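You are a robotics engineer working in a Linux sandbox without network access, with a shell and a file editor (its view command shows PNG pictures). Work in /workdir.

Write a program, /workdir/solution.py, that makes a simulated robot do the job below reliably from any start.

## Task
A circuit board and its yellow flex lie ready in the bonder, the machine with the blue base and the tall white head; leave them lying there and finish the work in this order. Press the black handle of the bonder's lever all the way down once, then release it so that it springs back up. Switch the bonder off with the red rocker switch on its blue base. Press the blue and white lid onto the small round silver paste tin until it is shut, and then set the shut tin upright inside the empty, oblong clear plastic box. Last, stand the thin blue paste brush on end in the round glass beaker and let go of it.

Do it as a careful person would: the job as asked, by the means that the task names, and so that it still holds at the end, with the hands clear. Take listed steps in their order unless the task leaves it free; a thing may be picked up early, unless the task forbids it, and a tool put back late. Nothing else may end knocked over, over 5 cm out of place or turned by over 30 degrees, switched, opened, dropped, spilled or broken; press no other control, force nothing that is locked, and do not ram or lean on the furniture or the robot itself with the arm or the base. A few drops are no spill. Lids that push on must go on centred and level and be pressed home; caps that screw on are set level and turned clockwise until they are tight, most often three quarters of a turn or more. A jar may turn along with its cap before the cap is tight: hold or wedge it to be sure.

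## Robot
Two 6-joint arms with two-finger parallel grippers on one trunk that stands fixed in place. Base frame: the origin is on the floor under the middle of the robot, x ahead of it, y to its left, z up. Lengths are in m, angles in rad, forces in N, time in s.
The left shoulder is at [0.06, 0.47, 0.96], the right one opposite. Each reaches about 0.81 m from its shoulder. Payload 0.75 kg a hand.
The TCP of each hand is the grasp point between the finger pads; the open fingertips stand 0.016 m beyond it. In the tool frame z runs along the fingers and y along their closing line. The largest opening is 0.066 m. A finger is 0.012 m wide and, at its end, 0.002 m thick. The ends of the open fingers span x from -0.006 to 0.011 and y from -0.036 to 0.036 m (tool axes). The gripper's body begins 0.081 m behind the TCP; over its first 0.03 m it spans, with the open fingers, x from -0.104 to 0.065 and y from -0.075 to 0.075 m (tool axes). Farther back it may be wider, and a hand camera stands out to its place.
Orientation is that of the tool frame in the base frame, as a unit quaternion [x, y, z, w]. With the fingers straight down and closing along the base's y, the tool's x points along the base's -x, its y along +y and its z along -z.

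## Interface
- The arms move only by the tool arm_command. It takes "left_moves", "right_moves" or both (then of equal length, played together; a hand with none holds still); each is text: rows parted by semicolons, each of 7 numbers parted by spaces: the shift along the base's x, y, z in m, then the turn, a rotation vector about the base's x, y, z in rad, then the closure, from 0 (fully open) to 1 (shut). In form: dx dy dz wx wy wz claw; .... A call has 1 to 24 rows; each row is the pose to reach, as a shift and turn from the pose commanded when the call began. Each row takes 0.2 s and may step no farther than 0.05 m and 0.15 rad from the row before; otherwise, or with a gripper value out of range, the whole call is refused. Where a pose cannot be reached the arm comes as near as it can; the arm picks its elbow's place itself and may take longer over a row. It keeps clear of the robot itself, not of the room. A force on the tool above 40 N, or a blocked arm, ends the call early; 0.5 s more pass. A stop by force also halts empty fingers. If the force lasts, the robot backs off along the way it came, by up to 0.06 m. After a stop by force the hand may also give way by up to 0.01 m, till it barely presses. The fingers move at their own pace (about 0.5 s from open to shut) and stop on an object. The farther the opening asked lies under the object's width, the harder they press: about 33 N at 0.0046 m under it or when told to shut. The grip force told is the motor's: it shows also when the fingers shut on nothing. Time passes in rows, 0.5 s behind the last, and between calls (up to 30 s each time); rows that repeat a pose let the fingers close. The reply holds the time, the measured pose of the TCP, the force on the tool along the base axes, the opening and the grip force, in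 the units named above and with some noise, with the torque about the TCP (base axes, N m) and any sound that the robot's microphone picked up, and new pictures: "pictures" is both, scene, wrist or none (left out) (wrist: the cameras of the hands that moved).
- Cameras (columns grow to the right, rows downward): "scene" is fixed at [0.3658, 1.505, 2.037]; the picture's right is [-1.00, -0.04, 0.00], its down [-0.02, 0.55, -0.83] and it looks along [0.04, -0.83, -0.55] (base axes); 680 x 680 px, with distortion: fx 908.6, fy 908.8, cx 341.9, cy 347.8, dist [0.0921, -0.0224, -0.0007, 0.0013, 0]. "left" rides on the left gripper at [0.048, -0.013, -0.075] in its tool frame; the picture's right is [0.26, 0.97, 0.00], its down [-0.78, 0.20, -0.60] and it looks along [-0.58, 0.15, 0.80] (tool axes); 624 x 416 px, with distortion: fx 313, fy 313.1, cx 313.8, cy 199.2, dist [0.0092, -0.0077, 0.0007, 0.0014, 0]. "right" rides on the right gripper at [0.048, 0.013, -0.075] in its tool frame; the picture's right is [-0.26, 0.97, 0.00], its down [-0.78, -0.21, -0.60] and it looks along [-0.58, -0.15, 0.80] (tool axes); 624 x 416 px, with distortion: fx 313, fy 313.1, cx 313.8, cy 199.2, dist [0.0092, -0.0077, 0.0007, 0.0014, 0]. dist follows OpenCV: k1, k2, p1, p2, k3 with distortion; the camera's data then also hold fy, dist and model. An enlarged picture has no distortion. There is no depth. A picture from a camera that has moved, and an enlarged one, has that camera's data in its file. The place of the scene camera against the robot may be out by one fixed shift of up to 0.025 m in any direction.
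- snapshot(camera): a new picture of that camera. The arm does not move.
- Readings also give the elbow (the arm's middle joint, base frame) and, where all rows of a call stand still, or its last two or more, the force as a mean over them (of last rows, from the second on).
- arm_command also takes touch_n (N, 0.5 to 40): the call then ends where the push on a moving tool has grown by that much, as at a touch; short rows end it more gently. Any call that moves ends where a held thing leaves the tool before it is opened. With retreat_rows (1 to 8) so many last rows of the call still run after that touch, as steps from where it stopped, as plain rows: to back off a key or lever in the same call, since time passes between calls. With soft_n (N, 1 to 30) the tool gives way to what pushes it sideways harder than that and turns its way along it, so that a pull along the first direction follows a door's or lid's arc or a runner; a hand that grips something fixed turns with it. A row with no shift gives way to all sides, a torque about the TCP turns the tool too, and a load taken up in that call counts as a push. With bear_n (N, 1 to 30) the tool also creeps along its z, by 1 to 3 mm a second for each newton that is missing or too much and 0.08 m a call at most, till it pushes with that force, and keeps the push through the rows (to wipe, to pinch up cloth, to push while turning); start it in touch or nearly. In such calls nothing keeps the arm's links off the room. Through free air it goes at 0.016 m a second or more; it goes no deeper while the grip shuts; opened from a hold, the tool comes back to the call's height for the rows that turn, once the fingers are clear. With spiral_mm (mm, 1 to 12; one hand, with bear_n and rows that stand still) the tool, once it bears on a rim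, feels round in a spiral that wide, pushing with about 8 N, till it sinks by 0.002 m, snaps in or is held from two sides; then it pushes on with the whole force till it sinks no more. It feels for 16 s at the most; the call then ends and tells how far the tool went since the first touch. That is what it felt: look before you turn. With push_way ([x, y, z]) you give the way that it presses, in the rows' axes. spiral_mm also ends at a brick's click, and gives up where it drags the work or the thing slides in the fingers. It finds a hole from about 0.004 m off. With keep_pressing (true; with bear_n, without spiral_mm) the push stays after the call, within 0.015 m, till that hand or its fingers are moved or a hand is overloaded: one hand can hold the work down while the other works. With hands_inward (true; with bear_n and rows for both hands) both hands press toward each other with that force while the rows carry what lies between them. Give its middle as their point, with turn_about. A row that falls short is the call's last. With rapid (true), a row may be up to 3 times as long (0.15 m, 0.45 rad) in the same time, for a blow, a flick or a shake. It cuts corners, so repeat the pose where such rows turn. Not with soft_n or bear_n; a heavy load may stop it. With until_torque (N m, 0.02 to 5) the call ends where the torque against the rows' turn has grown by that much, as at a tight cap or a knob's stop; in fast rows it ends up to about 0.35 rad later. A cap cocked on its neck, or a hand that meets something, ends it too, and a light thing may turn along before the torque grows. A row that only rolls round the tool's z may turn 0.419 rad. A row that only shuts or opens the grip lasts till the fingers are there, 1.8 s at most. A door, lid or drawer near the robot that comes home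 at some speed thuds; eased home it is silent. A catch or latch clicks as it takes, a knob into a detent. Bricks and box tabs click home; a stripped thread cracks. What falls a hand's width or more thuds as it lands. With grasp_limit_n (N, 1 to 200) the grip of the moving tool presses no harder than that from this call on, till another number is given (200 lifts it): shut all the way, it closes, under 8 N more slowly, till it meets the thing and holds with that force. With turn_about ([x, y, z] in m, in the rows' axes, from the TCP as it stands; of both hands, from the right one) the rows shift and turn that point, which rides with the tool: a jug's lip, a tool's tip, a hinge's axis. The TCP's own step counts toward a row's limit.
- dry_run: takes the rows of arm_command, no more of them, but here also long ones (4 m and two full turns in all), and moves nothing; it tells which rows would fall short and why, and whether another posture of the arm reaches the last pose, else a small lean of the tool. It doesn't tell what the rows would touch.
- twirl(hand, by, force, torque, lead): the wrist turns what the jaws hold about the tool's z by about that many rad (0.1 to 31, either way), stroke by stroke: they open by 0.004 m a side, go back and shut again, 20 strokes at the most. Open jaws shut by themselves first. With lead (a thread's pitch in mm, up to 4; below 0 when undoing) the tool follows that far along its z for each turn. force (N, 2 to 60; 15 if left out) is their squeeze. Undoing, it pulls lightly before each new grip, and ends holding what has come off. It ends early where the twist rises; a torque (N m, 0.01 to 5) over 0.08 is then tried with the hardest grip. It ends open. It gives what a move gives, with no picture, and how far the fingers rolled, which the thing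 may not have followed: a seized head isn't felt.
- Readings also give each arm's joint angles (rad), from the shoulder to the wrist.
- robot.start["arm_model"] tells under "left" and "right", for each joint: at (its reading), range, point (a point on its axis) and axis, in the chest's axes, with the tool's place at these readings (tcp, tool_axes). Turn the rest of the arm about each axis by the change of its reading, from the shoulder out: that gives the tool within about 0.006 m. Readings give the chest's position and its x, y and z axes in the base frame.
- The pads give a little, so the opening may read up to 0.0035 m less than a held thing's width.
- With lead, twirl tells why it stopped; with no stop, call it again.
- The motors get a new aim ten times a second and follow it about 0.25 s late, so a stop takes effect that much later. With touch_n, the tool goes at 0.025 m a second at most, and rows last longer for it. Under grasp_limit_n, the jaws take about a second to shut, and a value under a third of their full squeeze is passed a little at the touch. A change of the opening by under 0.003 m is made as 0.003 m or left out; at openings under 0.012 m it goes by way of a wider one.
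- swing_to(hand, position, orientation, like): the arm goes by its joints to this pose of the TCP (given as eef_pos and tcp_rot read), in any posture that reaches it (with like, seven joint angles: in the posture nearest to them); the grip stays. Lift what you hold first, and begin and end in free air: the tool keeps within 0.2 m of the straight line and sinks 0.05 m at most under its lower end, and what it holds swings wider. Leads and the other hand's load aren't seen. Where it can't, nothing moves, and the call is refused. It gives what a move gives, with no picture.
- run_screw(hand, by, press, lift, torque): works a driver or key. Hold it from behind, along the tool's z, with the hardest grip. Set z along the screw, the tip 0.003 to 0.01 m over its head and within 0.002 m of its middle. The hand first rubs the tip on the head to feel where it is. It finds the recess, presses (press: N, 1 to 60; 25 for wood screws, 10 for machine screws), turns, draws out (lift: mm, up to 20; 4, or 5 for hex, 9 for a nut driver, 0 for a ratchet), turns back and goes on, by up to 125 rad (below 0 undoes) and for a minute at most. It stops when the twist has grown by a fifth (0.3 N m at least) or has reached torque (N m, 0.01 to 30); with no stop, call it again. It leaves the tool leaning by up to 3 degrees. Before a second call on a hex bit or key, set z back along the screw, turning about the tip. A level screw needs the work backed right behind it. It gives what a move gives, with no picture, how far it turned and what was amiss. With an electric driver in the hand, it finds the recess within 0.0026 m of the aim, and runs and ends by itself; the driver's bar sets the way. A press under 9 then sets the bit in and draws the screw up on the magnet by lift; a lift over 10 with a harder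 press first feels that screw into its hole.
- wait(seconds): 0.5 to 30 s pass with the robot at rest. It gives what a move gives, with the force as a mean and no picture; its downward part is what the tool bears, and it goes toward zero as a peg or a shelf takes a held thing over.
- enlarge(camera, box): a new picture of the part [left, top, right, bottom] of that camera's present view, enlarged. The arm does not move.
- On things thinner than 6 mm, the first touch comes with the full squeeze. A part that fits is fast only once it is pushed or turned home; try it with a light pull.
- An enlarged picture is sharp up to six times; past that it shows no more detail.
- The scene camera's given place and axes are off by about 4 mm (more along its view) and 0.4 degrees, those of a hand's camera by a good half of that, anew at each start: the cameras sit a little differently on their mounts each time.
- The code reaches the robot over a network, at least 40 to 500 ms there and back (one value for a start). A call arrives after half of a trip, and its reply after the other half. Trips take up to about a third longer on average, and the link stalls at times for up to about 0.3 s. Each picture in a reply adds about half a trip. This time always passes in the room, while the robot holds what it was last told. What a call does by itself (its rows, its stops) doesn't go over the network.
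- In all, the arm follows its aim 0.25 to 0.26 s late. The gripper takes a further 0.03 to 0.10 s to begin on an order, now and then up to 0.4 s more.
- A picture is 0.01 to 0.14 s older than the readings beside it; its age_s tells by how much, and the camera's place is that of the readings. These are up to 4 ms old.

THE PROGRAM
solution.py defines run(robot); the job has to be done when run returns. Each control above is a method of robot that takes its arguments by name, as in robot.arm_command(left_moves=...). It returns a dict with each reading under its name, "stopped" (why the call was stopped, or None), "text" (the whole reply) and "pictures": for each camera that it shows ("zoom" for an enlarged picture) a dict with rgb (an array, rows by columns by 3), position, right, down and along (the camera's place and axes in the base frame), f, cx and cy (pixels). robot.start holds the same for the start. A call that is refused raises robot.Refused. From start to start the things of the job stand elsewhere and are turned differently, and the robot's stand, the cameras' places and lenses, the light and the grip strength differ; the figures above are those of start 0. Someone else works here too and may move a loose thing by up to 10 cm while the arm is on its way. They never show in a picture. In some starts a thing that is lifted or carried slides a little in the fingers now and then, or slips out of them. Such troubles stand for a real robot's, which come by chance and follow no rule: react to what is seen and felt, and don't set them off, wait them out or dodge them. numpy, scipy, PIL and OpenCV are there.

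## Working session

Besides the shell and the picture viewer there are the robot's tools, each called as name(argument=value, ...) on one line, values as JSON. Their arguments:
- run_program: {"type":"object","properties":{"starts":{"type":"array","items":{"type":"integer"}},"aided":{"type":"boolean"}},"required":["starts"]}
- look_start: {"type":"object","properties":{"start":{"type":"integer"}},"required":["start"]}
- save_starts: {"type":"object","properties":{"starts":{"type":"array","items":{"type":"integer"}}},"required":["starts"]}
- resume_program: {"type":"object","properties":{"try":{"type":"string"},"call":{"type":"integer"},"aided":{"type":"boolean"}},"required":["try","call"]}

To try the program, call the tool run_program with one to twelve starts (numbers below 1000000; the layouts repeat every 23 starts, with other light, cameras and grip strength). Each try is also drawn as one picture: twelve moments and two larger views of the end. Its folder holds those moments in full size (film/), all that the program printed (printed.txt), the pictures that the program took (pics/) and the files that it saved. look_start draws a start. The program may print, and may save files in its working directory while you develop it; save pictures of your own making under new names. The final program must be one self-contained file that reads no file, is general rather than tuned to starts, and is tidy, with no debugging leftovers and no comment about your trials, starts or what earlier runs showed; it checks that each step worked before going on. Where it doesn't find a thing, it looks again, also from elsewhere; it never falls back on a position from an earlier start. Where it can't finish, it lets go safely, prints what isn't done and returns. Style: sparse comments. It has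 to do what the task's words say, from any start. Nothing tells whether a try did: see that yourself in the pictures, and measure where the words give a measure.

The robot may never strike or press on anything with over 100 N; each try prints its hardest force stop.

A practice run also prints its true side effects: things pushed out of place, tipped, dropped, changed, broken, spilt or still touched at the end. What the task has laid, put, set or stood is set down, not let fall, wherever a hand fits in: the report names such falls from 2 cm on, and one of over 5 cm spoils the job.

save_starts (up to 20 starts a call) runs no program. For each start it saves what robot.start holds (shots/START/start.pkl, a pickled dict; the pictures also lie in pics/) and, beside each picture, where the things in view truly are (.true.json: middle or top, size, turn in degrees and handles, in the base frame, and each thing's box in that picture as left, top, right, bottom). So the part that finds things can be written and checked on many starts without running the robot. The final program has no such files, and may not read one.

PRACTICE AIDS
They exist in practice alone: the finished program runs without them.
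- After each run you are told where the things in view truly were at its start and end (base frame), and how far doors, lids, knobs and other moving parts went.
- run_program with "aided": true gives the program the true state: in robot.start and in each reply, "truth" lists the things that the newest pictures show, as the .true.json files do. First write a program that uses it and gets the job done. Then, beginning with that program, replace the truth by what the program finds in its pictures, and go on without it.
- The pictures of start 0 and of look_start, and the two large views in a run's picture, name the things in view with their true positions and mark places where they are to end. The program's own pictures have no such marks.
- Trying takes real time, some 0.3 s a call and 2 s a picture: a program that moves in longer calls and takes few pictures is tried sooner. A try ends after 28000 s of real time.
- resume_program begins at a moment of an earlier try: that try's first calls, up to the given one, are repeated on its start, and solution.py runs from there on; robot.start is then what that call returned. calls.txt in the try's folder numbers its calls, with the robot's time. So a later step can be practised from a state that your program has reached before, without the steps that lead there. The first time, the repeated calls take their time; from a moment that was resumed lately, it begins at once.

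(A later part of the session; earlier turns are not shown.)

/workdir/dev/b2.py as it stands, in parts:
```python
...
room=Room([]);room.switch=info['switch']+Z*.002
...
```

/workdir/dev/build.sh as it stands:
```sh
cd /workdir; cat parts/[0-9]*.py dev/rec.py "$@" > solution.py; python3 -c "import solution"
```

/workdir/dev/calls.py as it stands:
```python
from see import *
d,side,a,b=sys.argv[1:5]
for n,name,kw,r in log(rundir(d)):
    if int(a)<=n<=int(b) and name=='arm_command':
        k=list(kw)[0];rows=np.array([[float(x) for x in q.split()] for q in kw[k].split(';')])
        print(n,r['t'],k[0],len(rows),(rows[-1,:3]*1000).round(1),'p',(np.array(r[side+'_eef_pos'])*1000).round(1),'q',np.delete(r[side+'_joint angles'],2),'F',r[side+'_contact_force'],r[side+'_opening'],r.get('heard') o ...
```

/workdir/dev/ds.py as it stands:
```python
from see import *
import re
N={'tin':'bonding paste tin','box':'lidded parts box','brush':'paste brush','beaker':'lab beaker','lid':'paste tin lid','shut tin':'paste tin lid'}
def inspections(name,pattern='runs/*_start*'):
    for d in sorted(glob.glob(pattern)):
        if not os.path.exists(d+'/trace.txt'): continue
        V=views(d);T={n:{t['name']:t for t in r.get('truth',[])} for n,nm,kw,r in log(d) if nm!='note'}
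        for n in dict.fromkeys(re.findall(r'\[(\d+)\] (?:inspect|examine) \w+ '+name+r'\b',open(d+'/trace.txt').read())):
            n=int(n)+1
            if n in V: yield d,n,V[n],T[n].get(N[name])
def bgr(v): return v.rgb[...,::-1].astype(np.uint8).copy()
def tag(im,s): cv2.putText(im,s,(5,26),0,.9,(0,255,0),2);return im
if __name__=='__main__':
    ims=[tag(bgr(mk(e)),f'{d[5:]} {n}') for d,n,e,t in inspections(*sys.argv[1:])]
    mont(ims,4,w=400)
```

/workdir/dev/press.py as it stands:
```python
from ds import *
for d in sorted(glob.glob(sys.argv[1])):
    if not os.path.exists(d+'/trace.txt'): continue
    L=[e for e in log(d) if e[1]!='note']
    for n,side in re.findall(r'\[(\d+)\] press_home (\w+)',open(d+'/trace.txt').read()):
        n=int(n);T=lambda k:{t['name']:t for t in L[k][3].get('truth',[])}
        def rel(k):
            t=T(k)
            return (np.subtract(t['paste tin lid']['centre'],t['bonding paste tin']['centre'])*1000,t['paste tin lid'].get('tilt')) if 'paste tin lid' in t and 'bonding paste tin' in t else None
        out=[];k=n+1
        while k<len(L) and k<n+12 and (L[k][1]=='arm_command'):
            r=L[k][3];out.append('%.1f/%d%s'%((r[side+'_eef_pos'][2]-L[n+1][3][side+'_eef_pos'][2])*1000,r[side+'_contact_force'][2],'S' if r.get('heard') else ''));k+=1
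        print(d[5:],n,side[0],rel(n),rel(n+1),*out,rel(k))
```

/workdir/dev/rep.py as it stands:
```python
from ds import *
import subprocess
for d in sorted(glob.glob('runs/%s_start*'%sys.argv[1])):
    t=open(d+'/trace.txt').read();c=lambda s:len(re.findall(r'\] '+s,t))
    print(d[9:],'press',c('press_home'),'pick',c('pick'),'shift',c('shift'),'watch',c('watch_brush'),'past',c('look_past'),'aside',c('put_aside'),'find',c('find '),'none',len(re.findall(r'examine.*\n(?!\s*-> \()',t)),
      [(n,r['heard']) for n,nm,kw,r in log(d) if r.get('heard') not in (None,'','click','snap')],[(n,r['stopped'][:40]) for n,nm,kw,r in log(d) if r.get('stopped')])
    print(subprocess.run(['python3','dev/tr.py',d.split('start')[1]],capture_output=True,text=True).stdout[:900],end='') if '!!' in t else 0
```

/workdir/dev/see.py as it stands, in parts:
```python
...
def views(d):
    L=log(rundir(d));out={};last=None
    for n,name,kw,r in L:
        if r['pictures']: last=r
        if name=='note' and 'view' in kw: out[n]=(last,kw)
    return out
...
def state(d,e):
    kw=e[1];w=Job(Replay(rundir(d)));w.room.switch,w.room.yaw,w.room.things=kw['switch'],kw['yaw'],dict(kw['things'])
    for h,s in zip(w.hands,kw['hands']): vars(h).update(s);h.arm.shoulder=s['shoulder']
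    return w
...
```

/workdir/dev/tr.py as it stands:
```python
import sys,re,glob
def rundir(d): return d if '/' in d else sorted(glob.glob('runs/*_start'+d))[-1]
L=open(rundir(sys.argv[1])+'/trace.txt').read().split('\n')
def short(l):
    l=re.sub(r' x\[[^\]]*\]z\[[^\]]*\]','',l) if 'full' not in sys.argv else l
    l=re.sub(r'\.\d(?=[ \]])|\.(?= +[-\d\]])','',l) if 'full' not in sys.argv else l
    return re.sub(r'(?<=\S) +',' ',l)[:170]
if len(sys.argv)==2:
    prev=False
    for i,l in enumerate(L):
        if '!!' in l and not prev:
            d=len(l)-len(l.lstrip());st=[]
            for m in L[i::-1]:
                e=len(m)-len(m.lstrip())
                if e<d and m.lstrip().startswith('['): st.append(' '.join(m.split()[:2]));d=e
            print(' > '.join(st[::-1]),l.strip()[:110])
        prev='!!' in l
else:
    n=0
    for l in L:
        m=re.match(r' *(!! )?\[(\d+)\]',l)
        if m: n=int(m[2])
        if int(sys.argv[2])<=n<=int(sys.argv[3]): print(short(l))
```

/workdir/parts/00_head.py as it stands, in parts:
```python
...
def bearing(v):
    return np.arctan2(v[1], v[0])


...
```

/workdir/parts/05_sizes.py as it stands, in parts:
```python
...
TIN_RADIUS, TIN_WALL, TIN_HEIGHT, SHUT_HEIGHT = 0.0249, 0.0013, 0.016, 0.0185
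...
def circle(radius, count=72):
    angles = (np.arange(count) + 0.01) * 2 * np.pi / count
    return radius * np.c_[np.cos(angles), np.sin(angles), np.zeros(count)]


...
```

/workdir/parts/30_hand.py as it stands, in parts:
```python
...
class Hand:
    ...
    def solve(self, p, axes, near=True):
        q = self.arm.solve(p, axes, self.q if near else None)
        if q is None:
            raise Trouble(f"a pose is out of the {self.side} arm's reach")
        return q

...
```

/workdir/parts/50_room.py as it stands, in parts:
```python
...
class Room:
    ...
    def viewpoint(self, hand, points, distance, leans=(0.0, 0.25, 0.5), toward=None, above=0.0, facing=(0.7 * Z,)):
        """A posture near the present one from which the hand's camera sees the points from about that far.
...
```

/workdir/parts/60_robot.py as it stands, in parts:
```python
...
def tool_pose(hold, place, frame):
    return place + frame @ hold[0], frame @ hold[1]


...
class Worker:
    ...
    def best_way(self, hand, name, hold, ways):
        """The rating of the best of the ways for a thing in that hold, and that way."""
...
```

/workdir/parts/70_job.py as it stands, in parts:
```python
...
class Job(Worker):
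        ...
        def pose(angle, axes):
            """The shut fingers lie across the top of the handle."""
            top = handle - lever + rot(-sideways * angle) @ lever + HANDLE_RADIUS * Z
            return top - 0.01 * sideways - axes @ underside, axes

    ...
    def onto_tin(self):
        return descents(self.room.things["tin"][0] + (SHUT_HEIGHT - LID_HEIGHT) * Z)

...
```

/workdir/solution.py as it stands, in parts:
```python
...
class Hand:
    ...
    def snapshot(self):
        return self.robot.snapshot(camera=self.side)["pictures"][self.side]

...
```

```bash
cd /workdir; python3 dev/rep.py 016 | cut -c1-250
```

```text
start230 press 2 pick 3 shift 0 watch 2 past 0 aside 0 find 4 none 0 [(42, 'thud')] []
start231 press 1 pick 6 shift 1 watch 2 past 1 aside 1 find 12 none 1 [(43, 'thud')] [(184, 'stopped in row 6 (left hand): the held t'), (208, 'stopped in row 11 (left hand): the held ')]
[61] shut_tin > [81] bring > [82] still_there > [82] inspect !! [83] Trouble('the tin is not where it was')
[61] shut_tin > [81] bring > [84] look_past_load !! [90] Trouble('the tin is not where it was')
[169] box_tin > [169] fetch > [172] pick > [183] lift !! [184] Trouble('left arm: stopped in row 6 (left hand): the held thing left the tool; the commanded pose is 
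[184] recover !! [184] Trouble('the shut tin is not in the fingers')
[184] box_tin > [207] bring > [207] carry > [207] travel !! [208] Trouble('left arm: stopped in row 11 (left hand): the held thing left the tool; the commanded pose is
[208] recover !! [208] Trouble('the shut tin is not in the fingers')
start232 press 1 pick 5 shift 1 watch 2 past 0 aside 1 find 6 none 0 [(42, 'thud')] []
[62] shut_tin > [79] bring !! [79] Trouble('the right camera finds no place to look from')
start233 press 1 pick 9 shift 2 watch 2 past 0 aside 0 find 15 none 0 [(42, 'thud')] []
[144] stand_brush > [148] fetch > [152] pick !! [158] Trouble('the brush has moved')
[158] stand_brush > [161] fetch > [168] pick !! [174] Trouble('the brush has moved')
[174] stand_brush > [177] fetch > [184] pick !! [190] Trouble('the brush has moved')
[190] stand_brush > [193] fetch > [200] pick !! [206] Trouble('the brush has moved')
start234 press 1 pick 3 shift 1 watch 0 past 0 aside 1 find 13 none 12 [(42, 'thud')] []
[61] shut_tin > [85] bring !! [85] Trouble('the left camera finds no place to look from')
[155] box_tin > [155] fetch > [155] find > [157] inspect !! [158] Trouble('the shut tin is not where it was')
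[155] box_tin > [155] fetch > [155] find > [160] inspect !! [161] Trouble('the shut tin is not where it was')
[155] box_tin > [155] fetch > [155] find > [164] inspect !! [165] Trouble('the shut tin is not where it was')
[155] box_tin > [155] fetch > [155] find > [167] inspect !! [168] Trouble('the shut tin is not where it was')
[155] box_tin > [155] fetch > [155] find > [178] inspect !! [179] Trouble('the shut tin is not where it was')
[155] box_tin > [155] fetch > [155] find !! [199] Trouble('the shut tin is not to be found')
[199] box_tin > [203] find > [210] inspect !! [211] Trouble('the shut tin is not where it was')
[199] box_tin > [203] find !! [238] Trouble('the shut tin is not to be start235 press 1 pick 3 shift 0 watch 2 past 0 aside 0 find 4 none 0 [(42, 'thud')] []
start242 press 1 pick 3 shift 0 watch 2 past 0 aside 0 find 4 none 0 [(42, 'thud')] []
start243 press 1 pick 3 shift 0 watch 2 past 0 aside 0 find 5 none 0 [(42, 'thud')] []
start244 press 1 pick 3 shift 0 watch 2 past 0 aside 0 find 4 none 0 [(42, 'thud')] []
start245 press 1 pick 3 shift 0 watch 2 past 0 aside 0 find 4 none 0 [(42, 'thud')] []
start251 press 1 pick 3 shift 0 watch 2 past 0 aside 0 find 4 none 0 [(42, 'thud')] []
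start252 press 1 pick 3 shift 0 watch 2 past 0 aside 0 find 5 none 0 [(42, 'thud')] []
```

View /workdir/runs/016_start234/film.png

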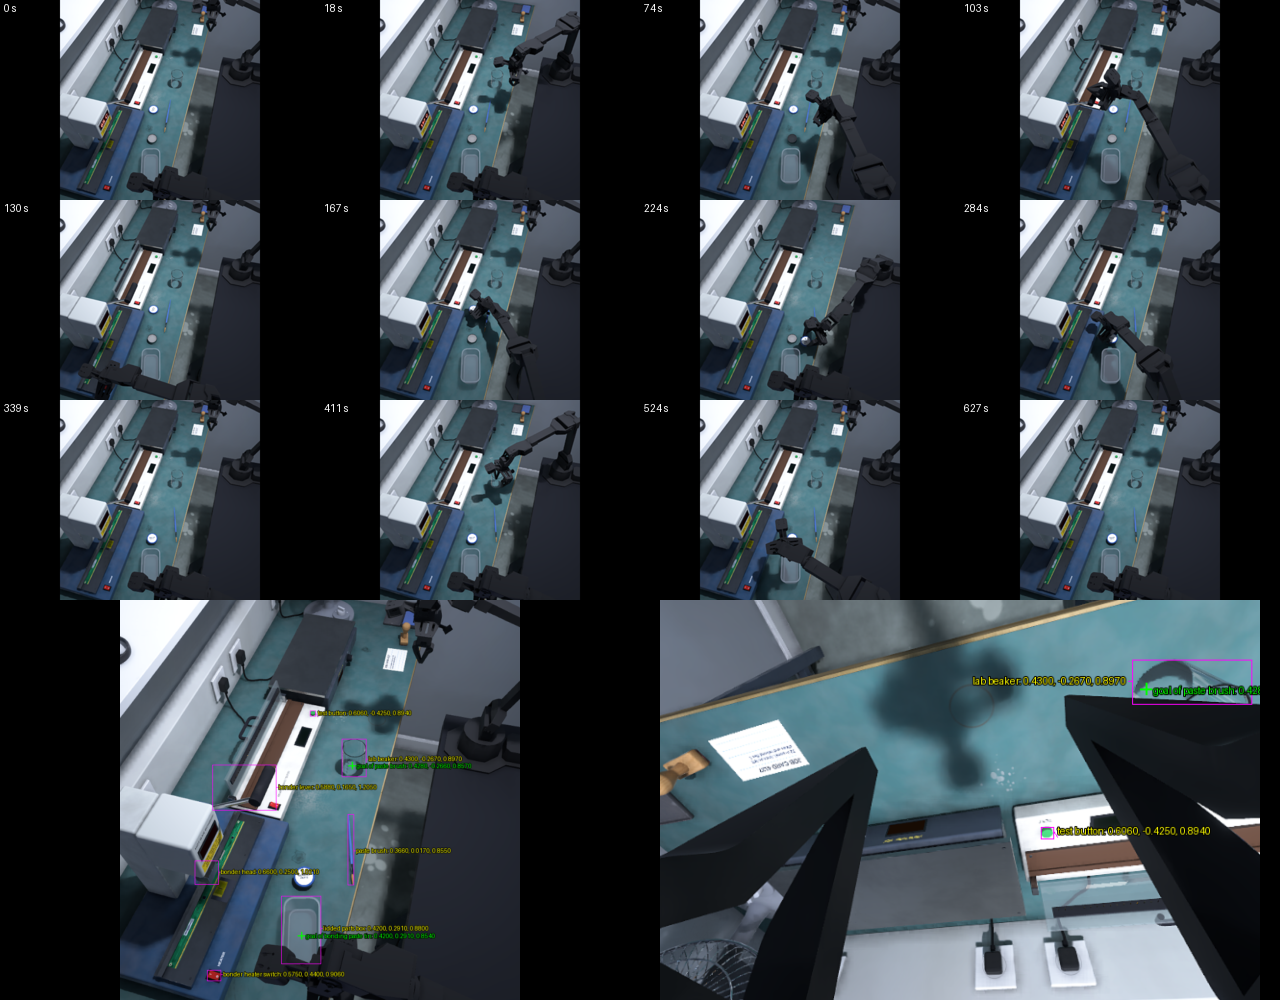

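```bash
cd /workdir; python3 dev/tr.py 234 138 170 | cut -c1-200; python3 dev/see.py 234:149-151,157,158,161,165,179; python3 dev/press.py 'runs/016*'
```

```text
  [138] carry left (([461 141 895 ]) ([461 141 860 ]))
   [138] travel left q-0.68,0.64,1.11,-0.01,1.38,-0.28
    -> None held ([462 141 897]) hold [ 4 -0 15] 0.0544 click
   -> None held ([462 141 897]) hold [ 4 -0 15] 0.0544 click
  [139] still_there left tin 0.150
   [139] inspect left tin 0.150
    [139] examine left tin 0.150
     -> ([461 144 857] 0.004) held ([462 141 897]) hold [ 4 -0 15] 0.0544 click
    -> ([461 144 857] 0.004) held ([462 141 897]) hold [ 4 -0 15] 0.0544 click
   -> True held ([462 141 897]) hold [ 4 -0 15] 0.0544 click
  -> (([461 144 902]) ([461 144 867])) held ([462 141 897]) hold [ 4 -0 15] 0.0544 click
 [140] line_up left [461 144 878] 0.001
  [140] remeasure left
   -> None held ([462 141 897]) hold [ 4 -0 15] 0.0544 click
  [143] remeasure left
   -> None held ([461 144 877]) hold [ 4 -0 15] 0.0544 click
  -> None held ([461 144 877]) hold [ 4 -0 15] 0.0544 click
 [144] press_home left [461 144 867] 20
  [150] remeasure left
   -> None held ([460 145 866]) hold [ 4 -0 15] 0.0544 
  -> True held ([460 145 867]) hold [ 4 -0 15] 0.0544 
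 [153] let_go left
  [153] forget_load left
[155] box_tin
 [155] fetch shut tin .
  [155] find_missing
  [155] find shut tin
   [155] travel left q-0.70,0.52,0.90,-0.01,1.71,-0.30
   [157] survey . shut tin
    -> (shut tin)
   [157] inspect left shut tin
    [157] examine left shut tin 0.300
    !! [158] Trouble('the shut tin is not where it was')
   [158] travel left q-0.69,0.55,0.98,-0.01,1.60,-0.28
   [160] survey . shut tin
    -> (shut tin)
   [160] inspect left shut tin
    [160] examine left shut tin 0.300
    !! [161] Trouble('the shut tin is not where it was')
   [162] travel left q-0.69,0.51,0.94,-0.01,1.68,-0.29
   [164] survey . shut tin
    -> (shut tin)
   [164] inspect left shut tin
    [164] examine left shut tin 0.300
    !! [165] Trouble('the shut tin is not where it was')
   [165] travel left q-0.68,0.55,1.01,-0.01,1.58,-0.28
   [167] survey . shut tin
    -> (shut tin)
   [167] inspect left shut tin
    [167] examine left shut tin 0.300
    !! [168] Trouble('the shut tin is not where it was')
   [168] travel left q-0.37,0.19,1.53,0.00,1.42,-0.28
   [170] survey . shut tin
    -> ()
   [170] travel left q-0.22,0.13,1.68,0.00,1.34,-0.14
016_start230 89 l None None 0.0/-1 -0.2/0 -0.1/-1 -0.3/3 -0.7/9 -0.9/17 -1.2/23 None
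016_start230 110 l None None 0.0/0 -0.1/-1 -0.3/-1 0.0/4 -1.3/10 -1.6/18 -1.8/24 -7.1/29S None
016_start231 158 l None None 0.0/0 0.0/-3 0.0/3 -3.5/9 -4.8/13S -5.0/22 None
016_start232 114 r None None 0.0/-1 -1.5/1 -2.4/13 -3.4/22S -3.6/24 None
016_start233 104 l None None 0.0/2 -0.5/9 -4.7/7 -6.0/11S -6.2/22 None
016_start234 144 l None None 0.0/-4 -0.7/-1 -1.5/6 -4.4/8 -4.7/18 -5.0/29 None
016_start235 94 r None None 0.0/-2 0.0/-2 -0.9/-2 -1.1/4 -6.7/13S -6.8/19 None
016_start242 106 l None None 0.0/0 0.2/3 -4.0/10 -4.7/13S -4.7/23 None
016_start243 93 r None None 0.0/-1 -3.7/8 -4.7/11S -4.8/17 None
016_start244 92 l None None 0.0/-3 0.3/2 -2.5/8 -3.5/17S -3.6/23 None
016_start245 94 l None None 0.0/-2 -0.4/-2 -0.7/3 -4.8/10S -5.7/14 None
016_start251 97 r None None 0.0/-1 -1.4/4 -2.6/13S -2.8/14 None
016_start252 102 l None None 0.0/0 0.0/5 -0.3/13 -0.9/18 -6.6/20S None
```

View /workdir/view/a.png

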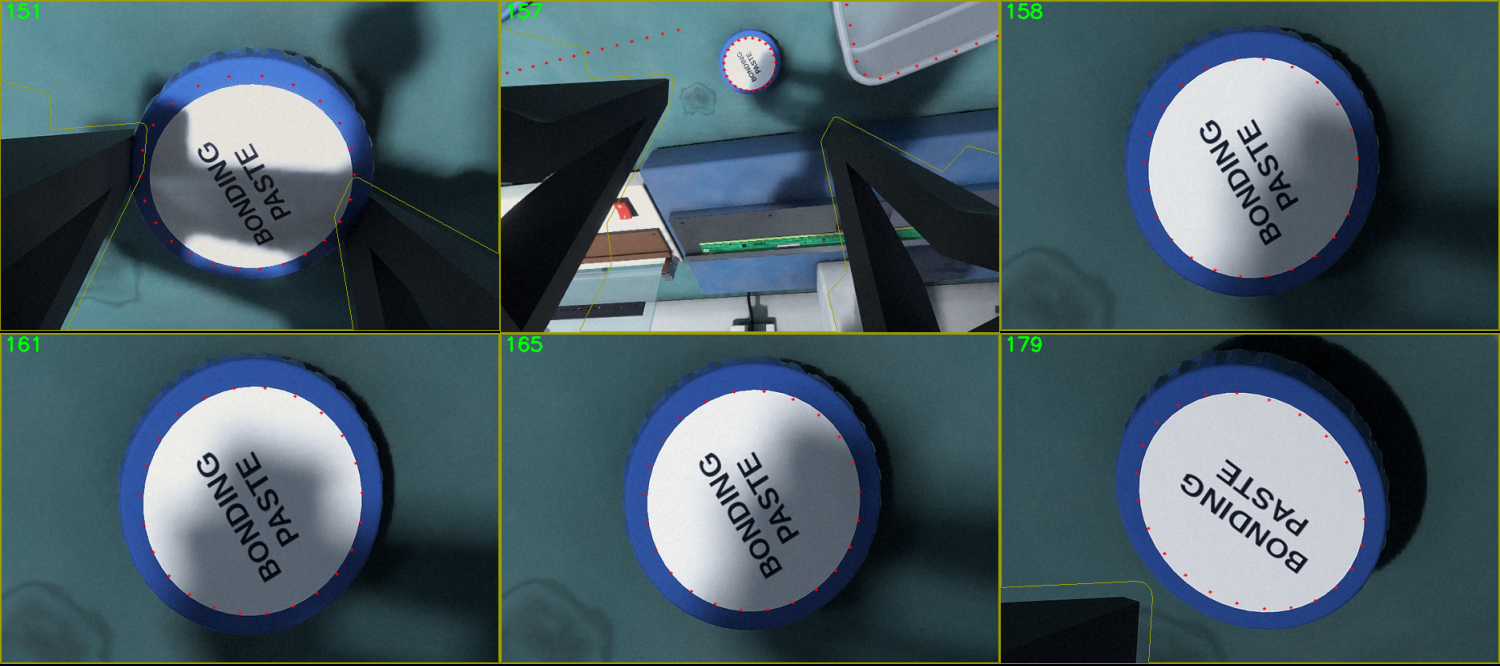

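```bash
cd /workdir; python3 dev/tr.py 233 144 176 | cut -c1-150 | grep -v "examine\|^ *-> (\[.*\]) *$" | head -70; python3 dev/calls.py 233 left 38 47 | cut -c1-200; python3 dev/see.py 233:151-152,156-158,164
```

```text
 [144] tin_in_box
  -> True
[144] stand_brush
 [144] find beaker
  [144] travel left q0.00,-0.33,1.58,-0.05,1.95,-0.01
  [145] travel right q0.47,-0.15,1.72,0.13,1.35,-0.54
  [147] survey . beaker
   -> (beaker)
  [147] inspect right beaker
    -> ([ 408 -236 849] -0.013)
   -> ([ 408 -236 849] -0.013)
  -> ([ 408 -236 849] -0.013)
 [148] fetch brush .
  [148] find_missing
  [148] find brush
   [148] travel right q0.00,-0.33,1.59,0.05,1.83,0.03
   [149] travel left q-0.95,0.20,1.52,-0.07,1.41,-0.94
   [151] survey . brush
    -> (shut tin brush)
   [151] inspect left brush
     -> ([299 64 847] -1.322)
    -> ([299 64 847] -1.322)
   -> ([299 64 847] -1.322)
  [152] pick right brush ([19 0 17]) (([299 64 882]) ([299 64 847]))
   [153] travel left q0.00,-0.33,1.58,-0.05,1.95,-0.01
   [154] travel right q1.03,0.70,1.07,0.23,1.17,-0.86
   [157] survey .
    -> (shut tin brush)
   [157] inspect right brush 0.200
     -> ([278 119 847] 1.835)
    -> ([278 119 847] 1.835)
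   !! [158] Trouble('the brush has moved')
  !! [158] Trouble('the brush has moved')
 !! [158] Trouble('the brush has moved')
[158] recover
[158] stand_brush
 [158] find beaker
  [158] travel right q0.86,0.23,1.24,0.00,1.67,-0.13
  [160] survey . beaker
   -> (beaker)
  [160] inspect right beaker
    -> ([ 408 -233 848] -0.013)
   -> ([ 408 -233 848] -0.013)
  -> ([ 408 -233 848] -0.013)
 [161] fetch brush .
  [161] find_missing
  [161] find brush
   [161] travel right q0.00,-0.33,1.59,0.05,1.83,0.03
   [162] travel left q-0.85,-0.25,2.05,0.00,1.35,0.19
   [164] survey . brush
    -> (shut tin box brush)
   [164] inspect left brush
     -> ([300 62 847] -1.322)
    -> ([300 62 847] -1.322)
   [165] travel left q-0.89,-0.11,1.85,0.00,1.40,0.17
   [167] survey . brush
    -> (shut tin box brush)
   [167] inspect left brush
     -> ([300 64 847] -1.322)
    -> ([300 64 847] -1.322)
   -> ([300 64 847] -1.322)
  [168] pick right brush ([19 0 17]) (([300 64 882]) ([300 64 847]))
   [169] travel left q0.00,-0.33,1.58,-0.05,1.95,-0.01
   [170] travel right q1.03,0.70,1.06,0.23,1.17,-0.86
   [173] survey .
    -> (shut tin brush)
   [173] inspect right brush 0.200
     -> ([278 119 847] 1.850)
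    -> ([278 119 847] 1.850)
   !! [174] Trouble('the brush has moved')
38 78.8 l 6 [23.6 44.  29.4] p [ 424.6  169.9 1312.5] q [ 1.1   0.09  1.19 -1.34  1.32  1.2 ] F [5.2, -8.4, 7.8] 0.0  
39 81.5 l 10 [ 68.3   8.9 -19.5] p [ 493.2  178.8 1287.8] q [ 0.93  0.17  1.16 -1.29  1.15  1.2 ] F [-2.7, 2.1, -4.4] 0.0  
40 87.0 l 24 [ -23.6   -9.2 -176. ] p [ 462.2  174.1 1128. ] q [ 1.    0.12  1.75 -1.54  1.1   1.8 ] F [-1.6, -3.2, 8.1] 0.0  
41 87.8 l 1 [-2.3  1.8 12.8] p [ 462.7  173.9 1127.5] q [ 1.    0.12  1.75 -1.54  1.1   1.8 ] F [0.6, -6.3, 0.9] 0.0  
42 92.6 l 20 [ 15.7  -3.8 -67. ] p [ 477.5  173.  1083.8] q [ 0.96  0.2   1.8  -1.61  1.06  1.93] F [-5.4, 8.4, 10.1] 0.0 thud 
43 93.9 l 3 [-0.1 -0.6 -9.7] p [ 477.6  173.  1083.7] q [ 0.96  0.2   1.8  -1.6   1.06  1.93] F [-5.4, 4.6, 17.6] 0.0  
44 95.1 l 3 [-0.2 -0.5 -9.7] p [ 477.7  173.  1083.5] q [ 0.96  0.2   1.8  -1.61  1.06  1.93] F [-1.6, 1.6, 25.0] 0.0  
45 96.6 l 4 [-0.2  3.4 43.6] p [ 477.8  173.1 1086.6] q [ 0.96  0.2   1.8  -1.61  1.06  1.93] F [-2.1, 1.5, 0.7] 0.0  
46 102.1 l 24 [  4.2   3.9 167.7] p [ 483.6  177.5 1259.1] q [ 0.95  0.13  1.31 -1.35  1.14  1.33] F [-8.2, 13.1, -6.6] 0.0  
47 104.7 l 9 [-61.7  -3.1  59.2] p [ 426.1  171.  1312.7] q [ 1.09  0.09  1.19 -1.34  1.32  1.2 ] F [3.0, -5.3, 3.9] 0.0  
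```

View /workdir/view/a.png

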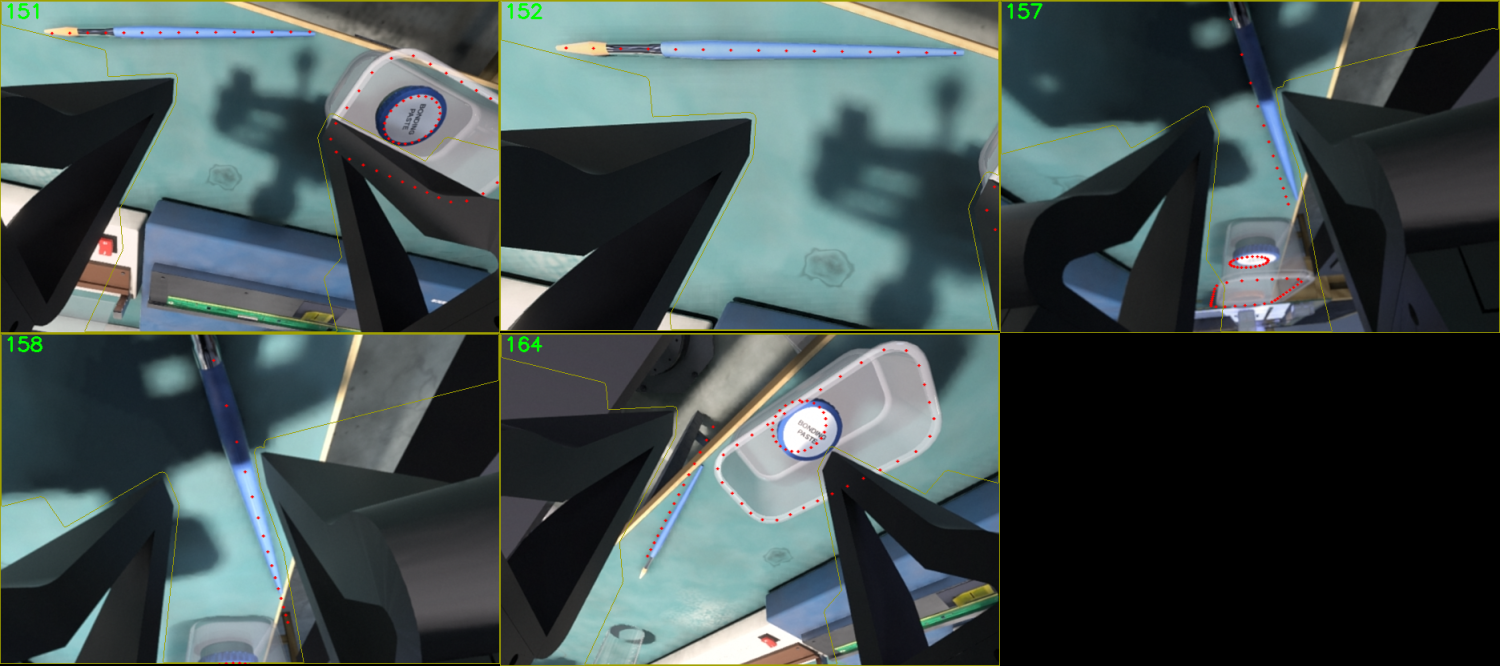

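```bash
cd /workdir; ls runs/016_start233/film; python3 dev/calls.py 252 left 40 45 | cut -c1-200; cat > /tmp/peek.py <<'E'
from PIL import Image
def run(robot):
    for c in ("scene", "left", "right"):
        robot.snapshot(camera=c)
    robot.enlarge(camera="scene", box=[0, 280, 300, 580])
E
cp /tmp/peek.py solution.py
```

```text
00_0s.png
01_19s.png
02_46s.png
03_93s.png
04_128s.png
05_152s.png
06_189s.png
07_237s.png
08_299s.png
09_372s.png
10_463s.png
11_563s.png
40 84.4 l 24 [ -26.8    1.7 -172.4] p [ 474.6  205.1 1115.2] q [ 0.94  0.12  1.75 -1.44  1.11  1.83] F [-2.6, -2.3, 8.7] 0.0  
41 85.2 l 1 [-1.8  1.9 11.4] p [ 474.6  205.2 1115. ] q [ 0.94  0.12  1.75 -1.44  1.11  1.83] F [-3.5, 4.1, -1.1] 0.0  
42 89.8 l 20 [ 15.2  -0.7 -64.8] p [ 488.7  206.9 1069.2] q [ 0.91  0.19  1.79 -1.49  1.07  1.95] F [-6.1, 2.3, 12.0] 0.0 thud 
43 91.0 l 3 [-0.2 -0.5 -9.5] p [ 488.9  206.9 1069.2] q [ 0.91  0.2   1.8  -1.49  1.07  1.96] F [-6.0, 0.1, 17.4] 0.0  
44 92.2 l 3 [-0.4 -0.4 -9.4] p [ 489.   207.  1069.1] q [ 0.91  0.2   1.8  -1.5   1.07  1.96] F [-4.4, -0.6, 24.6] 0.0  
45 93.6 l 4 [ 0.7  2.9 42.6] p [ 489.3  206.7 1070.8] q [ 0.91  0.19  1.8  -1.5   1.07  1.96] F [-2.9, -0.4, -1.2] 0.0  
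```

resume_program(try="016_start233", call=44)

```text
start 233: the program ran to its end; ended at 96 s after 4 calls; force stops 0; side effects: bonder lever is still touched; picture: runs/017_start233/film.png
truly, at the start (base frame, m): bonder lever middle [0.538, 0.215, 1.205], turned to -0.0 degrees (shut 0.0, open 62.0); bonder heater switch middle [0.525, 0.49, 0.906], turned to 9.0 degrees (shut -9.0, open 9.0); bonding paste tin middle [0.418, 0.189, 0.858], turned 6.0 degrees; chip box top [0.316, 0.279, 0.854], turned -99.0 degrees; paste brush middle [0.305, 0.064, 0.855], turned -75.0 degrees; lab beaker middle [0.415, -0.236, 0.897], turned 82.0 degrees; lidded parts box middle [0.316, 0.279, 0.88], turned -99.0 degrees; heat tape roll middle [0.34, 0.66, 0.855], turned -90.0 degrees; bonder head middle [0.61, 0.3, 1.021], slid to 0.0 (shut 0.0, open 0.043); test button middle [0.556, -0.375, 0.894], slid to -0.0 (shut 0.0, open 0.003); hot bar middle [0.61, 0.3, 0.976], slid to -0.0 (shut 0.0, open 0.003); driver flex middle [0.592, 0.313, 0.913], turned -90.0 degrees; middle of the flex middle [0.592, 0.3, 0.913], turned to 0.0 degrees (shut 0.0, open 80.0); preheater dial middle [0.511, -0.7, 0.884], turned to 0.0 degrees (shut 0.0, open 270.0); clear tape roll middle [0.34, 0.78, 0.856], turned -90.0 degrees; bonder middle [0.633, 0.3, 1.03], turned -90.0 degrees
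truly, at the end (base frame, m): bonder lever middle [0.53, 0.215, 1.089], turned to 62.0 degrees (shut 0.0, open 62.0); bonder heater switch middle [0.525, 0.49, 0.906], turned to 9.0 degrees (shut -9.0, open 9.0); bonding paste tin middle [0.418, 0.189, 0.858], turned 6.0 degrees; chip box top [0.316, 0.279, 0.854], turned -99.0 degrees; paste brush middle [0.305, 0.064, 0.855], turned -75.0 degrees; lab beaker middle [0.415, -0.236, 0.897], turned 82.0 degrees; bonder head middle [0.61, 0.3, 0.978], slid to 0.043 (shut 0.0, open 0.043); middle of the flex middle [0.592, 0.3, 0.913], turned to 0.0 degrees (shut 0.0, open 80.0); bonder middle [0.633, 0.3, 1.03], turned -90.0 degrees; driver flex middle [0.592, 0.313, 0.913], turned -90.0 degrees; SB-3227 source board middle [0.618, 0.3, 0.913], turned -90.0 degrees; tester power switch middle [0.555, 0.015, 0.896], turned to -9.0 degrees (shut -9.0, open 9.0); lidded parts box middle [0.316, 0.279, 0.88], turned -99.0 degrees; paste tin lid middle [0.46, 0.01, 0.854], turned -90.0 degrees; test button middle [0.556, -0.375, 0.894], slid to -0.0 (shut 0.0, open 0.003); bonder plug middle [0.868, 0.13, 0.95], turned -90.0 degrees
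truly, parts that move: bonder lever turns from 0 (shut) to 62 (open) degrees: -0 at the start, -0 to 62 on the way, 62 at the end; bonder heater switch turns from -9 (shut) to 9 (open) degrees: 9 at the start, 9 to 9 on the way, 9 at the end; bonder head slides from 0 (shut) to 43 (open) mm: 0 at the start, 0 to 43 on the way, 43 at the end; test button slides from 0 (shut) to 3 (open) mm: -0 at the start, -0 to -0 on the way, -0 at the end; hot bar slides from 0 (shut) to 3 (open) mm: -0 at the start, -0 to 0.9 on the way, 0.9 at the end; middle of the flex turns from 0 (shut) to 80 (open) degrees: 0 at the start, 0 to 0 on the way, 0 at the end; preheater dial turns from 0 (shut) to 270 (open) degrees: 0 at the start, 0 to 0 on the way, 0 at the end; tester lid turns from 0 (shut) to 100 (open) degrees: 100 at the start, 100 to 100 on the way, 100 at the end
```

```bash
cd /workdir; sh dev/build.sh dev/trace.py; ls dev; cat dev/ds2.py dev/see.py; python3 dev/tr.py 232 78 80 | cut -c1-170; python3 dev/tr.py 234 84 86 | cut -c1-170
```

```text
H.py
a1.py
a10.py
a2.py
a3.py
a4.py
a5.py
a6.py
a7.py
a8.py
a9.py
b1.py
b2.py
b3.py
b4.py
b5.py
b6.py
b7.py
b8.py
build.sh
calls.py
creep.py
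creep2.py
creep3.py
ds.py
ds2.py
ed.py
errs.py
exp1.py
exp2.py
exp3.py
exp4.py
exp5.py
fr.py
fr2.py
layout.py
lids.py
mont.py
moves.py
ov0.py
pnp0.py
press.py
rec.py
rep.py
see.py
solution_014.py
t_beaker.py
t_bk2.py
t_box.py
t_brush.py
t_cal.py
t_plan.py
t_reach.py
t_rim.py
t_scene.py
t_tin.py
tour.py
tr.py
trace.py
util.py
from ds import *
name=sys.argv[1];ims=[]
for d,n,e,t in list(inspections(*sys.argv[1:3]))[eval('np.s_[%s]'%(sys.argv[3] if len(sys.argv)>3 else ':'))]:
    v=mk(e);im=bgr(v);f=measure(v,name,*e[1]['things'][name],.15)
    if f: draw(im,v,outline_of(name,*f)[::2],(0,0,255))
    ims.append(tag(im,f'{d[5:]} {n} '+(str(((f[0]-np.r_[t['centre'][:2],.85])*1000).round()) if f and t else '')))
mont(ims,4,w=400)
import glob,time
exec(''.join(open(f).read() for f in sorted(glob.glob('parts/[0-9]*.py'))))
from util import *
def rundir(d): return d if '/' in d else sorted(glob.glob('runs/*_start'+d))[-1]
def views(d):
    L=log(rundir(d));out={};last=None
    for n,name,kw,r in L:
        if r['pictures']: last=r
        if name=='note' and 'view' in kw: out[n]=(last,kw)
    return out
def mk(e):
    last,kw=e;v=View(pic(last),kw['position'],kw['axes']);v.free=np.unpackbits(kw['free'])[:v.free.size].reshape(v.free.shape).astype(np.float32);return v
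def state(d,e):
    kw=e[1];w=Job(Replay(rundir(d)));w.room.switch,w.room.yaw,w.room.things=kw['switch'],kw['yaw'],dict(kw['things'])
    for h,s in zip(w.hands,kw['hands']): vars(h).update(s);h.arm.shoulder=s['shoulder']
    return w
def draw(im,v,P,col):
    for p in np.clip(v.pixels(P),-999,9999): cv2.circle(im,(int(p[0]*16),int(p[1]*16)),20,col,-1,cv2.LINE_AA,4)
def show(d,ns,cols=3,w=500):
    V=views(d);ims=[]
    for n in ns:
        if n not in V: continue
        v=mk(V[n]);im=v.rgb[...,::-1].astype(np.uint8).copy()
        cv2.drawContours(im,cv2.findContours((v.free<.5).astype(np.uint8),cv2.RETR_LIST,cv2.CHAIN_APPROX_NONE)[0],-1,(0,160,160),1)
        for k,(p,y) in V[n][1]['things'].items(): draw(im,v,outline_of(k,p,y)[::3],(0,0,255))
        cv2.putText(im,str(n),(5,22),0,.8,(0,255,0),2);ims.append(im)
    return ims
if __name__=='__main__':
    ims=[]
    for a in sys.argv[1:]:
        d,r=a.split(':');ims+=show(d,[n for x in r.split(',') for n in range(int(x.split('-')[0]),int(x.split('-')[-1])+1)])
    mont(ims,4 if len(ims)>6 else 3,w=400 if len(ims)>6 else 500)
 [78] remeasure right
  -> None held ([519 -40 875]) hold [ 1 0 18] 0.0546 
 [79] bring right tin .
  !! [79] Trouble('the right camera finds no place to look from')
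 !! [79] Trouble('the right camera finds no place to look from')
[79] recover
 [79] put_aside right
  [79] carry right (([480 -91 881]) ([480 -91 846]))
   [79] travel right q0.88,0.82,0.89,-0.45,1.49,1.72
    -> None held ([478 -93 879]) hold [ 1 0 18] 0.0546 
   -> None held ([478 -93 879]) hold [ 1 0 18] 0.0546 
  [80] set_down right ([480 -91 846])
 [84] remeasure left
  -> None held ([511 -41 878]) hold [-4 -0 17] 0.0544 click
 [85] bring left tin .
  !! [85] Trouble('the left camera finds no place to look from')
 !! [85] Trouble('the left camera finds no place to look from')
[85] recover
 [85] put_aside left
  [85] carry left (([ 399 -171 885]) ([ 399 -171 850]))
   [85] travel left q-1.11,1.02,0.60,0.12,0.77,-0.16
    -> None held ([ 399 -171 883 ]) hold [-4 -0 17] 0.0544 click
   -> None held ([ 399 -171 883 ]) hold [-4 -0 17] 0.0544 click
  [86] set_down left ([ 399 -171 850])
```

```bash
cd /workdir; cat > dev/c1.py <<'E'
from see import *
np.set_printoptions(precision=3,suppress=True,linewidth=200)
for d,n in (('runs/016_start232',79),('runs/016_start234',85)):
    w=state(d,views(d)[n]);hand=w.holder;room=w.room
    print(d,{k:(v[0]*1000).round() for k,v in room.things.items()},'lean',np.arccos(-hand.hold[1][2,2]))
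    for way in w.onto_tin():
        r,_=w.best_way(hand,'lid',hand.hold,[way])
        if r<0: continue
        over = hand.solve(*tool_pose(hand.hold, *way[0]), False)
        rim = room.things['tin'][0] + TIN_HEIGHT * Z + circle(1.25 * TIN_RADIUS)
        try: q=room.viewpoint(hand, rim, 0.125, (), over, facing=(0.5 * Z,)); o=(hand.arm.pose(q)[0]-hand.arm.pose(over)[0])
        except Trouble: o=None
        print(round(r,2),round(bearing(way[0][1][:,0]),1),over,o)
E
python3 dev/c1.py; python3 dev/tr.py 231 80 112 | cut -c1-130 | grep -v "examine\|^ *-> (\[.*\]) *$\|None held" | head -50
```

```text
runs/016_start232 {'tin': array([439., -10., 856.]), 'box': array([388., 167., 849.]), 'brush': array([ 376., -161.,  847.]), 'beaker': array([ 485., -218.,  846.])} lean 0.45054232794151405
1.24 -0.6 [ 1.022  0.97   0.539 -0.451  1.642  1.591] None
2.03 -0.4 [ 1.02   0.845  0.778 -0.447  1.452  1.458] None
2.24 -0.2 [ 1.012  0.758  0.94  -0.435  1.295  1.3  ] None
2.6 0.0 [ 0.997  0.691  1.064 -0.407  1.158  1.118] None
2.31 0.2 [ 0.976  0.638  1.158 -0.357  1.038  0.91 ] None
2.33 0.4 [ 0.95   0.599  1.227 -0.279  0.941  0.671] [-0.07   0.08   0.031]
2.35 0.6 [ 0.919  0.574  1.271 -0.172  0.872  0.4  ] [-0.084  0.065  0.031]
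2.37 0.8 [ 0.885  0.562  1.29  -0.042  0.84   0.105] [-0.081  0.051  0.046]
2.36 1.0 [ 0.851  0.565  1.285  0.094  0.848 -0.196] [-0.09   0.033  0.046]
2.34 1.2 [ 0.818  0.582  1.256  0.217  0.895 -0.483] [-0.095  0.015  0.046]
2.32 1.4 [ 0.789  0.613  1.202  0.313  0.976 -0.742] [-0.096 -0.004  0.046]
2.31 1.6 [ 0.765  0.657  1.123  0.379  1.083 -0.968] [-0.093 -0.023  0.046]
2.3 1.8 [ 0.746  0.716  1.018  0.42   1.21  -1.165] [-0.086 -0.041  0.046]
2.18 2.0 [ 0.734  0.791  0.88   0.441  1.355 -1.338] [-0.077 -0.058  0.046]
1.78 2.2 [ 0.728  0.889  0.696  0.449  1.521 -1.487] [-0.064 -0.072  0.046]
runs/016_start234 {'tin': array([477., 148., 850.]), 'box': array([419., 292., 849.]), 'beaker': array([ 430., -267.,  854.]), 'brush': array([434., -19., 850.])} lean 0.7565262515311794
1.25 -1.2 [-0.482  0.357  1.78  -0.931  0.6    1.4  ] [-0.072 -0.012  0.014]
1.19 0.2 [-0.898  0.454  1.617  0.897  0.896 -1.624] [-0.001 -0.073  0.014]
1.7 0.4 [-0.92   0.532  1.482  0.851  1.084 -1.723] [ 0.014 -0.071  0.014]
2.08 0.6 [-0.928  0.622  1.324  0.8    1.271 -1.809] [ 0.028 -0.067  0.014]
2.24 0.8 [-0.926  0.722  1.14   0.751  1.461 -1.885] None
2.09 1.0 [-0.913  0.839  0.922  0.707  1.658 -1.954] None
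 [80] remeasure right
 [81] bring right tin .
  [81] travel right q0.86,0.84,0.83,-0.20,0.91,0.33
  [82] still_there right tin 0.600
   [82] inspect right tin 0.600
    !! [83] Trouble('the tin is not where it was')
   -> False held ([523 17 901]) hold [-2 0 17] 0.0544 
  [84] survey .
   -> ()
  [84] look_past_load right tin .
   [84] travel right q0.99,0.53,1.07,0.00,1.54,0.69
   [86] survey .
    -> (brush)
   [86] travel right q0.91,0.51,1.10,0.00,1.53,0.12
   [88] survey .
    -> (brush)
   [88] travel right q0.64,0.67,0.95,0.00,1.52,0.04
   [90] survey .
    -> ()
   !! [90] Trouble('the tin is not where it was')
  !! [90] Trouble('the tin is not where it was')
 !! [90] Trouble('the tin is not where it was')
[90] recover
 [90] put_aside right
  [90] carry right (([ 496 -130 883]) ([ 496 -130 848]))
   [90] travel right q0.81,0.50,1.50,-0.60,0.82,1.15
  [91] set_down right ([ 496 -130 848])
   [96] let_go right 0.040
    [96] forget_load right
[98] shut_tin
 [98] fetch lid .
  [98] find_missing
   [98] find tin
    [99] travel right q-0.00,-0.34,1.58,-0.02,1.89,0.04
    [101] travel left q-0.48,0.01,1.87,-0.13,0.77,0.25
    [103] survey . tin
     -> (tin)
    [103] inspect left tin
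      -> ([467 134 848] 0.022)
     -> ([467 134 848] 0.022)
    -> ([467 134 848] 0.022)
  [104] find lid
   [104] travel left q-0.00,-0.33,1.59,0.04,1.89,-0.04
   [105] travel right q0.46,0.11,1.54,-0.05,1.25,0.21
   [107] survey . lid
    -> (lid beaker)
   [107] inspect right lid
     -> ([ 497 -129 851] -0.006)
    -> ([ 497 -129 851] -0.006)
   -> ([ 497 -129 851] -0.006)
```

```bash
cd /workdir; python3 dev/tr.py 230 78 122 | cut -c1-130 | grep -v "examine\|inspect\|^     *->" ; python3 dev/calls.py 230 left 88 97 | cut -c1-150;  python3 dev/see.py 230:81-83,89,97,102-105,110
```

```text
   [80] lift left 0.030
   -> None held ([503 -39 871]) hold [-3 -0 19] 0.0543 click
  -> left
 [81] remeasure left
  -> None held ([502 -38 872]) hold [-3 -0 18] 0.0543 click
 [82] bring left tin .
  [82] travel left q-0.99,0.49,1.54,0.77,0.59,-1.13
   -> None held ([440 35 907]) hold [-3 -0 18] 0.0543 click
  [83] still_there left tin 0.600
   -> True held ([440 35 907]) hold [-3 -0 18] 0.0543 click
  [84] carry left (([476 85 891 ]) ([476 85 856 ]))
   [84] travel left q-0.86,0.46,1.65,0.79,0.45,-1.08
   -> None held ([475 84 890]) hold [-3 -0 18] 0.0543 click
  [85] still_there left tin 0.150
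   -> True held ([475 84 890]) hold [-3 -0 18] 0.0543 click
  -> (([476 85 891 ]) ([476 85 856 ])) held ([475 84 890]) hold [-3 -0 18] 0.0543 click
 [86] line_up left [476 85 867 ] 0.001
  [86] remeasure left
   -> None held ([475 84 890]) hold [-3 -0 18] 0.0543 click
  [88] remeasure left
   -> None held ([475 85 867]) hold [-3 -0 18] 0.0543 click
  -> None held ([475 85 867]) hold [-3 -0 18] 0.0543 click
 [89] press_home left [476 85 856 ] 20
  [96] remeasure left
   -> None held ([477 86 862]) hold [-4 -0 18] 0.0543 
  -> False held ([477 86 863]) hold [-4 -0 18] 0.0543 
 [99] remeasure left
  -> None held ([478 85 893 ]) hold [-4 -0 18] 0.0543 
 [100] bring left tin .
  [100] travel left q-1.02,0.49,1.55,0.87,0.58,-1.24
   -> None held ([433 27 906]) hold [-4 -0 18] 0.0543 
  [101] still_there left tin 0.600
   -> True held ([433 27 906]) hold [-4 -0 18] 0.0543 
  [102] carry left (([475 85 891]) ([475 85 856]))
   [102] travel left q-0.86,0.45,1.68,0.92,0.42,-1.21
   -> None held ([476 84 892]) hold [-4 -0 18] 0.0543 
  [103] still_there left tin 0.150
   -> True held ([476 84 892]) hold [-4 -0 18] 0.0543 
  -> (([475 85 891]) ([475 85 856])) held ([476 84 892]) hold [-4 -0 18] 0.0543 
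 [104] line_up left [475 85 867] 0.001
  [104] remeasure left
   -> None held ([476 84 892]) hold [-4 -0 18] 0.0543 
  [109] remeasure left
   -> None held ([475 85 866]) hold [-4 -0 18] 0.0543 
  -> None held ([475 85 866]) hold [-4 -0 18] 0.0543 
 [110] press_home left [475 85 856] 25
  [118] remeasure left
   -> None held ([474 85 857]) hold [-4 -0 17] 0.0543 snap
  -> True held ([474 86 857]) hold [-4 -0 17] 0.0543 snap
 [121] let_go left
  [121] forget_load left
88 173.3 l 5 [  1.   -0.4 -23.7] p [483.   84.6 889.4] q [ 0.85  0.49  1.66 -0.9   0.43  1.16] F [-1.1, 0.3, -2.2] 0.0543  
90 175.0 l 5 [ 0.7 -0.3 -6.2] p [484.8  84.8 885.9] q [ 0.85  0.5   1.66 -0.96  0.42  1.22] F [-1.7, 2.6, -1.2] 0.0543  
91 176.4 l 4 [ 0.  0. -0.] p [485.2  84.4 885.7] q [ 0.85  0.5   1.66 -0.96  0.42  1.21] F [-1.4, 3.2, -0.8] 0.0543  
92 177.8 l 4 [-0. -0.  0.] p [485.1  84.7 885.8] q [ 0.85  0.5   1.66 -0.96  0.43  1.21] F [-1.6, 2.2, -1.2] 0.0543  
93 179.0 l 3 [ -0.9   3.6 -11.7] p [485.2  85.  885.6] q [ 0.85  0.5   1.66 -0.96  0.43  1.21] F [-2.1, 1.5, 3.9] 0.0543  
94 180.2 l 3 [ -2.7   3.7 -14.3] p [485.5  85.2 885.2] q [ 0.85  0.5   1.66 -0.96  0.43  1.23] F [-1.7, 0.8, 9.7] 0.0543  
95 181.3 l 3 [ -2.9   4.  -14.1] p [485.4  85.4 885. ] q [ 0.85  0.5   1.66 -0.96  0.43  1.24] F [0.0, 0.8, 17.1] 0.0543  
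96 182.5 l 3 [ -3.2   4.2 -13.9] p [485.1  85.8 884.7] q [ 0.85  0.5   1.66 -0.96  0.43  1.24] F [0.8, -0.8, 23.0] 0.0543  
```

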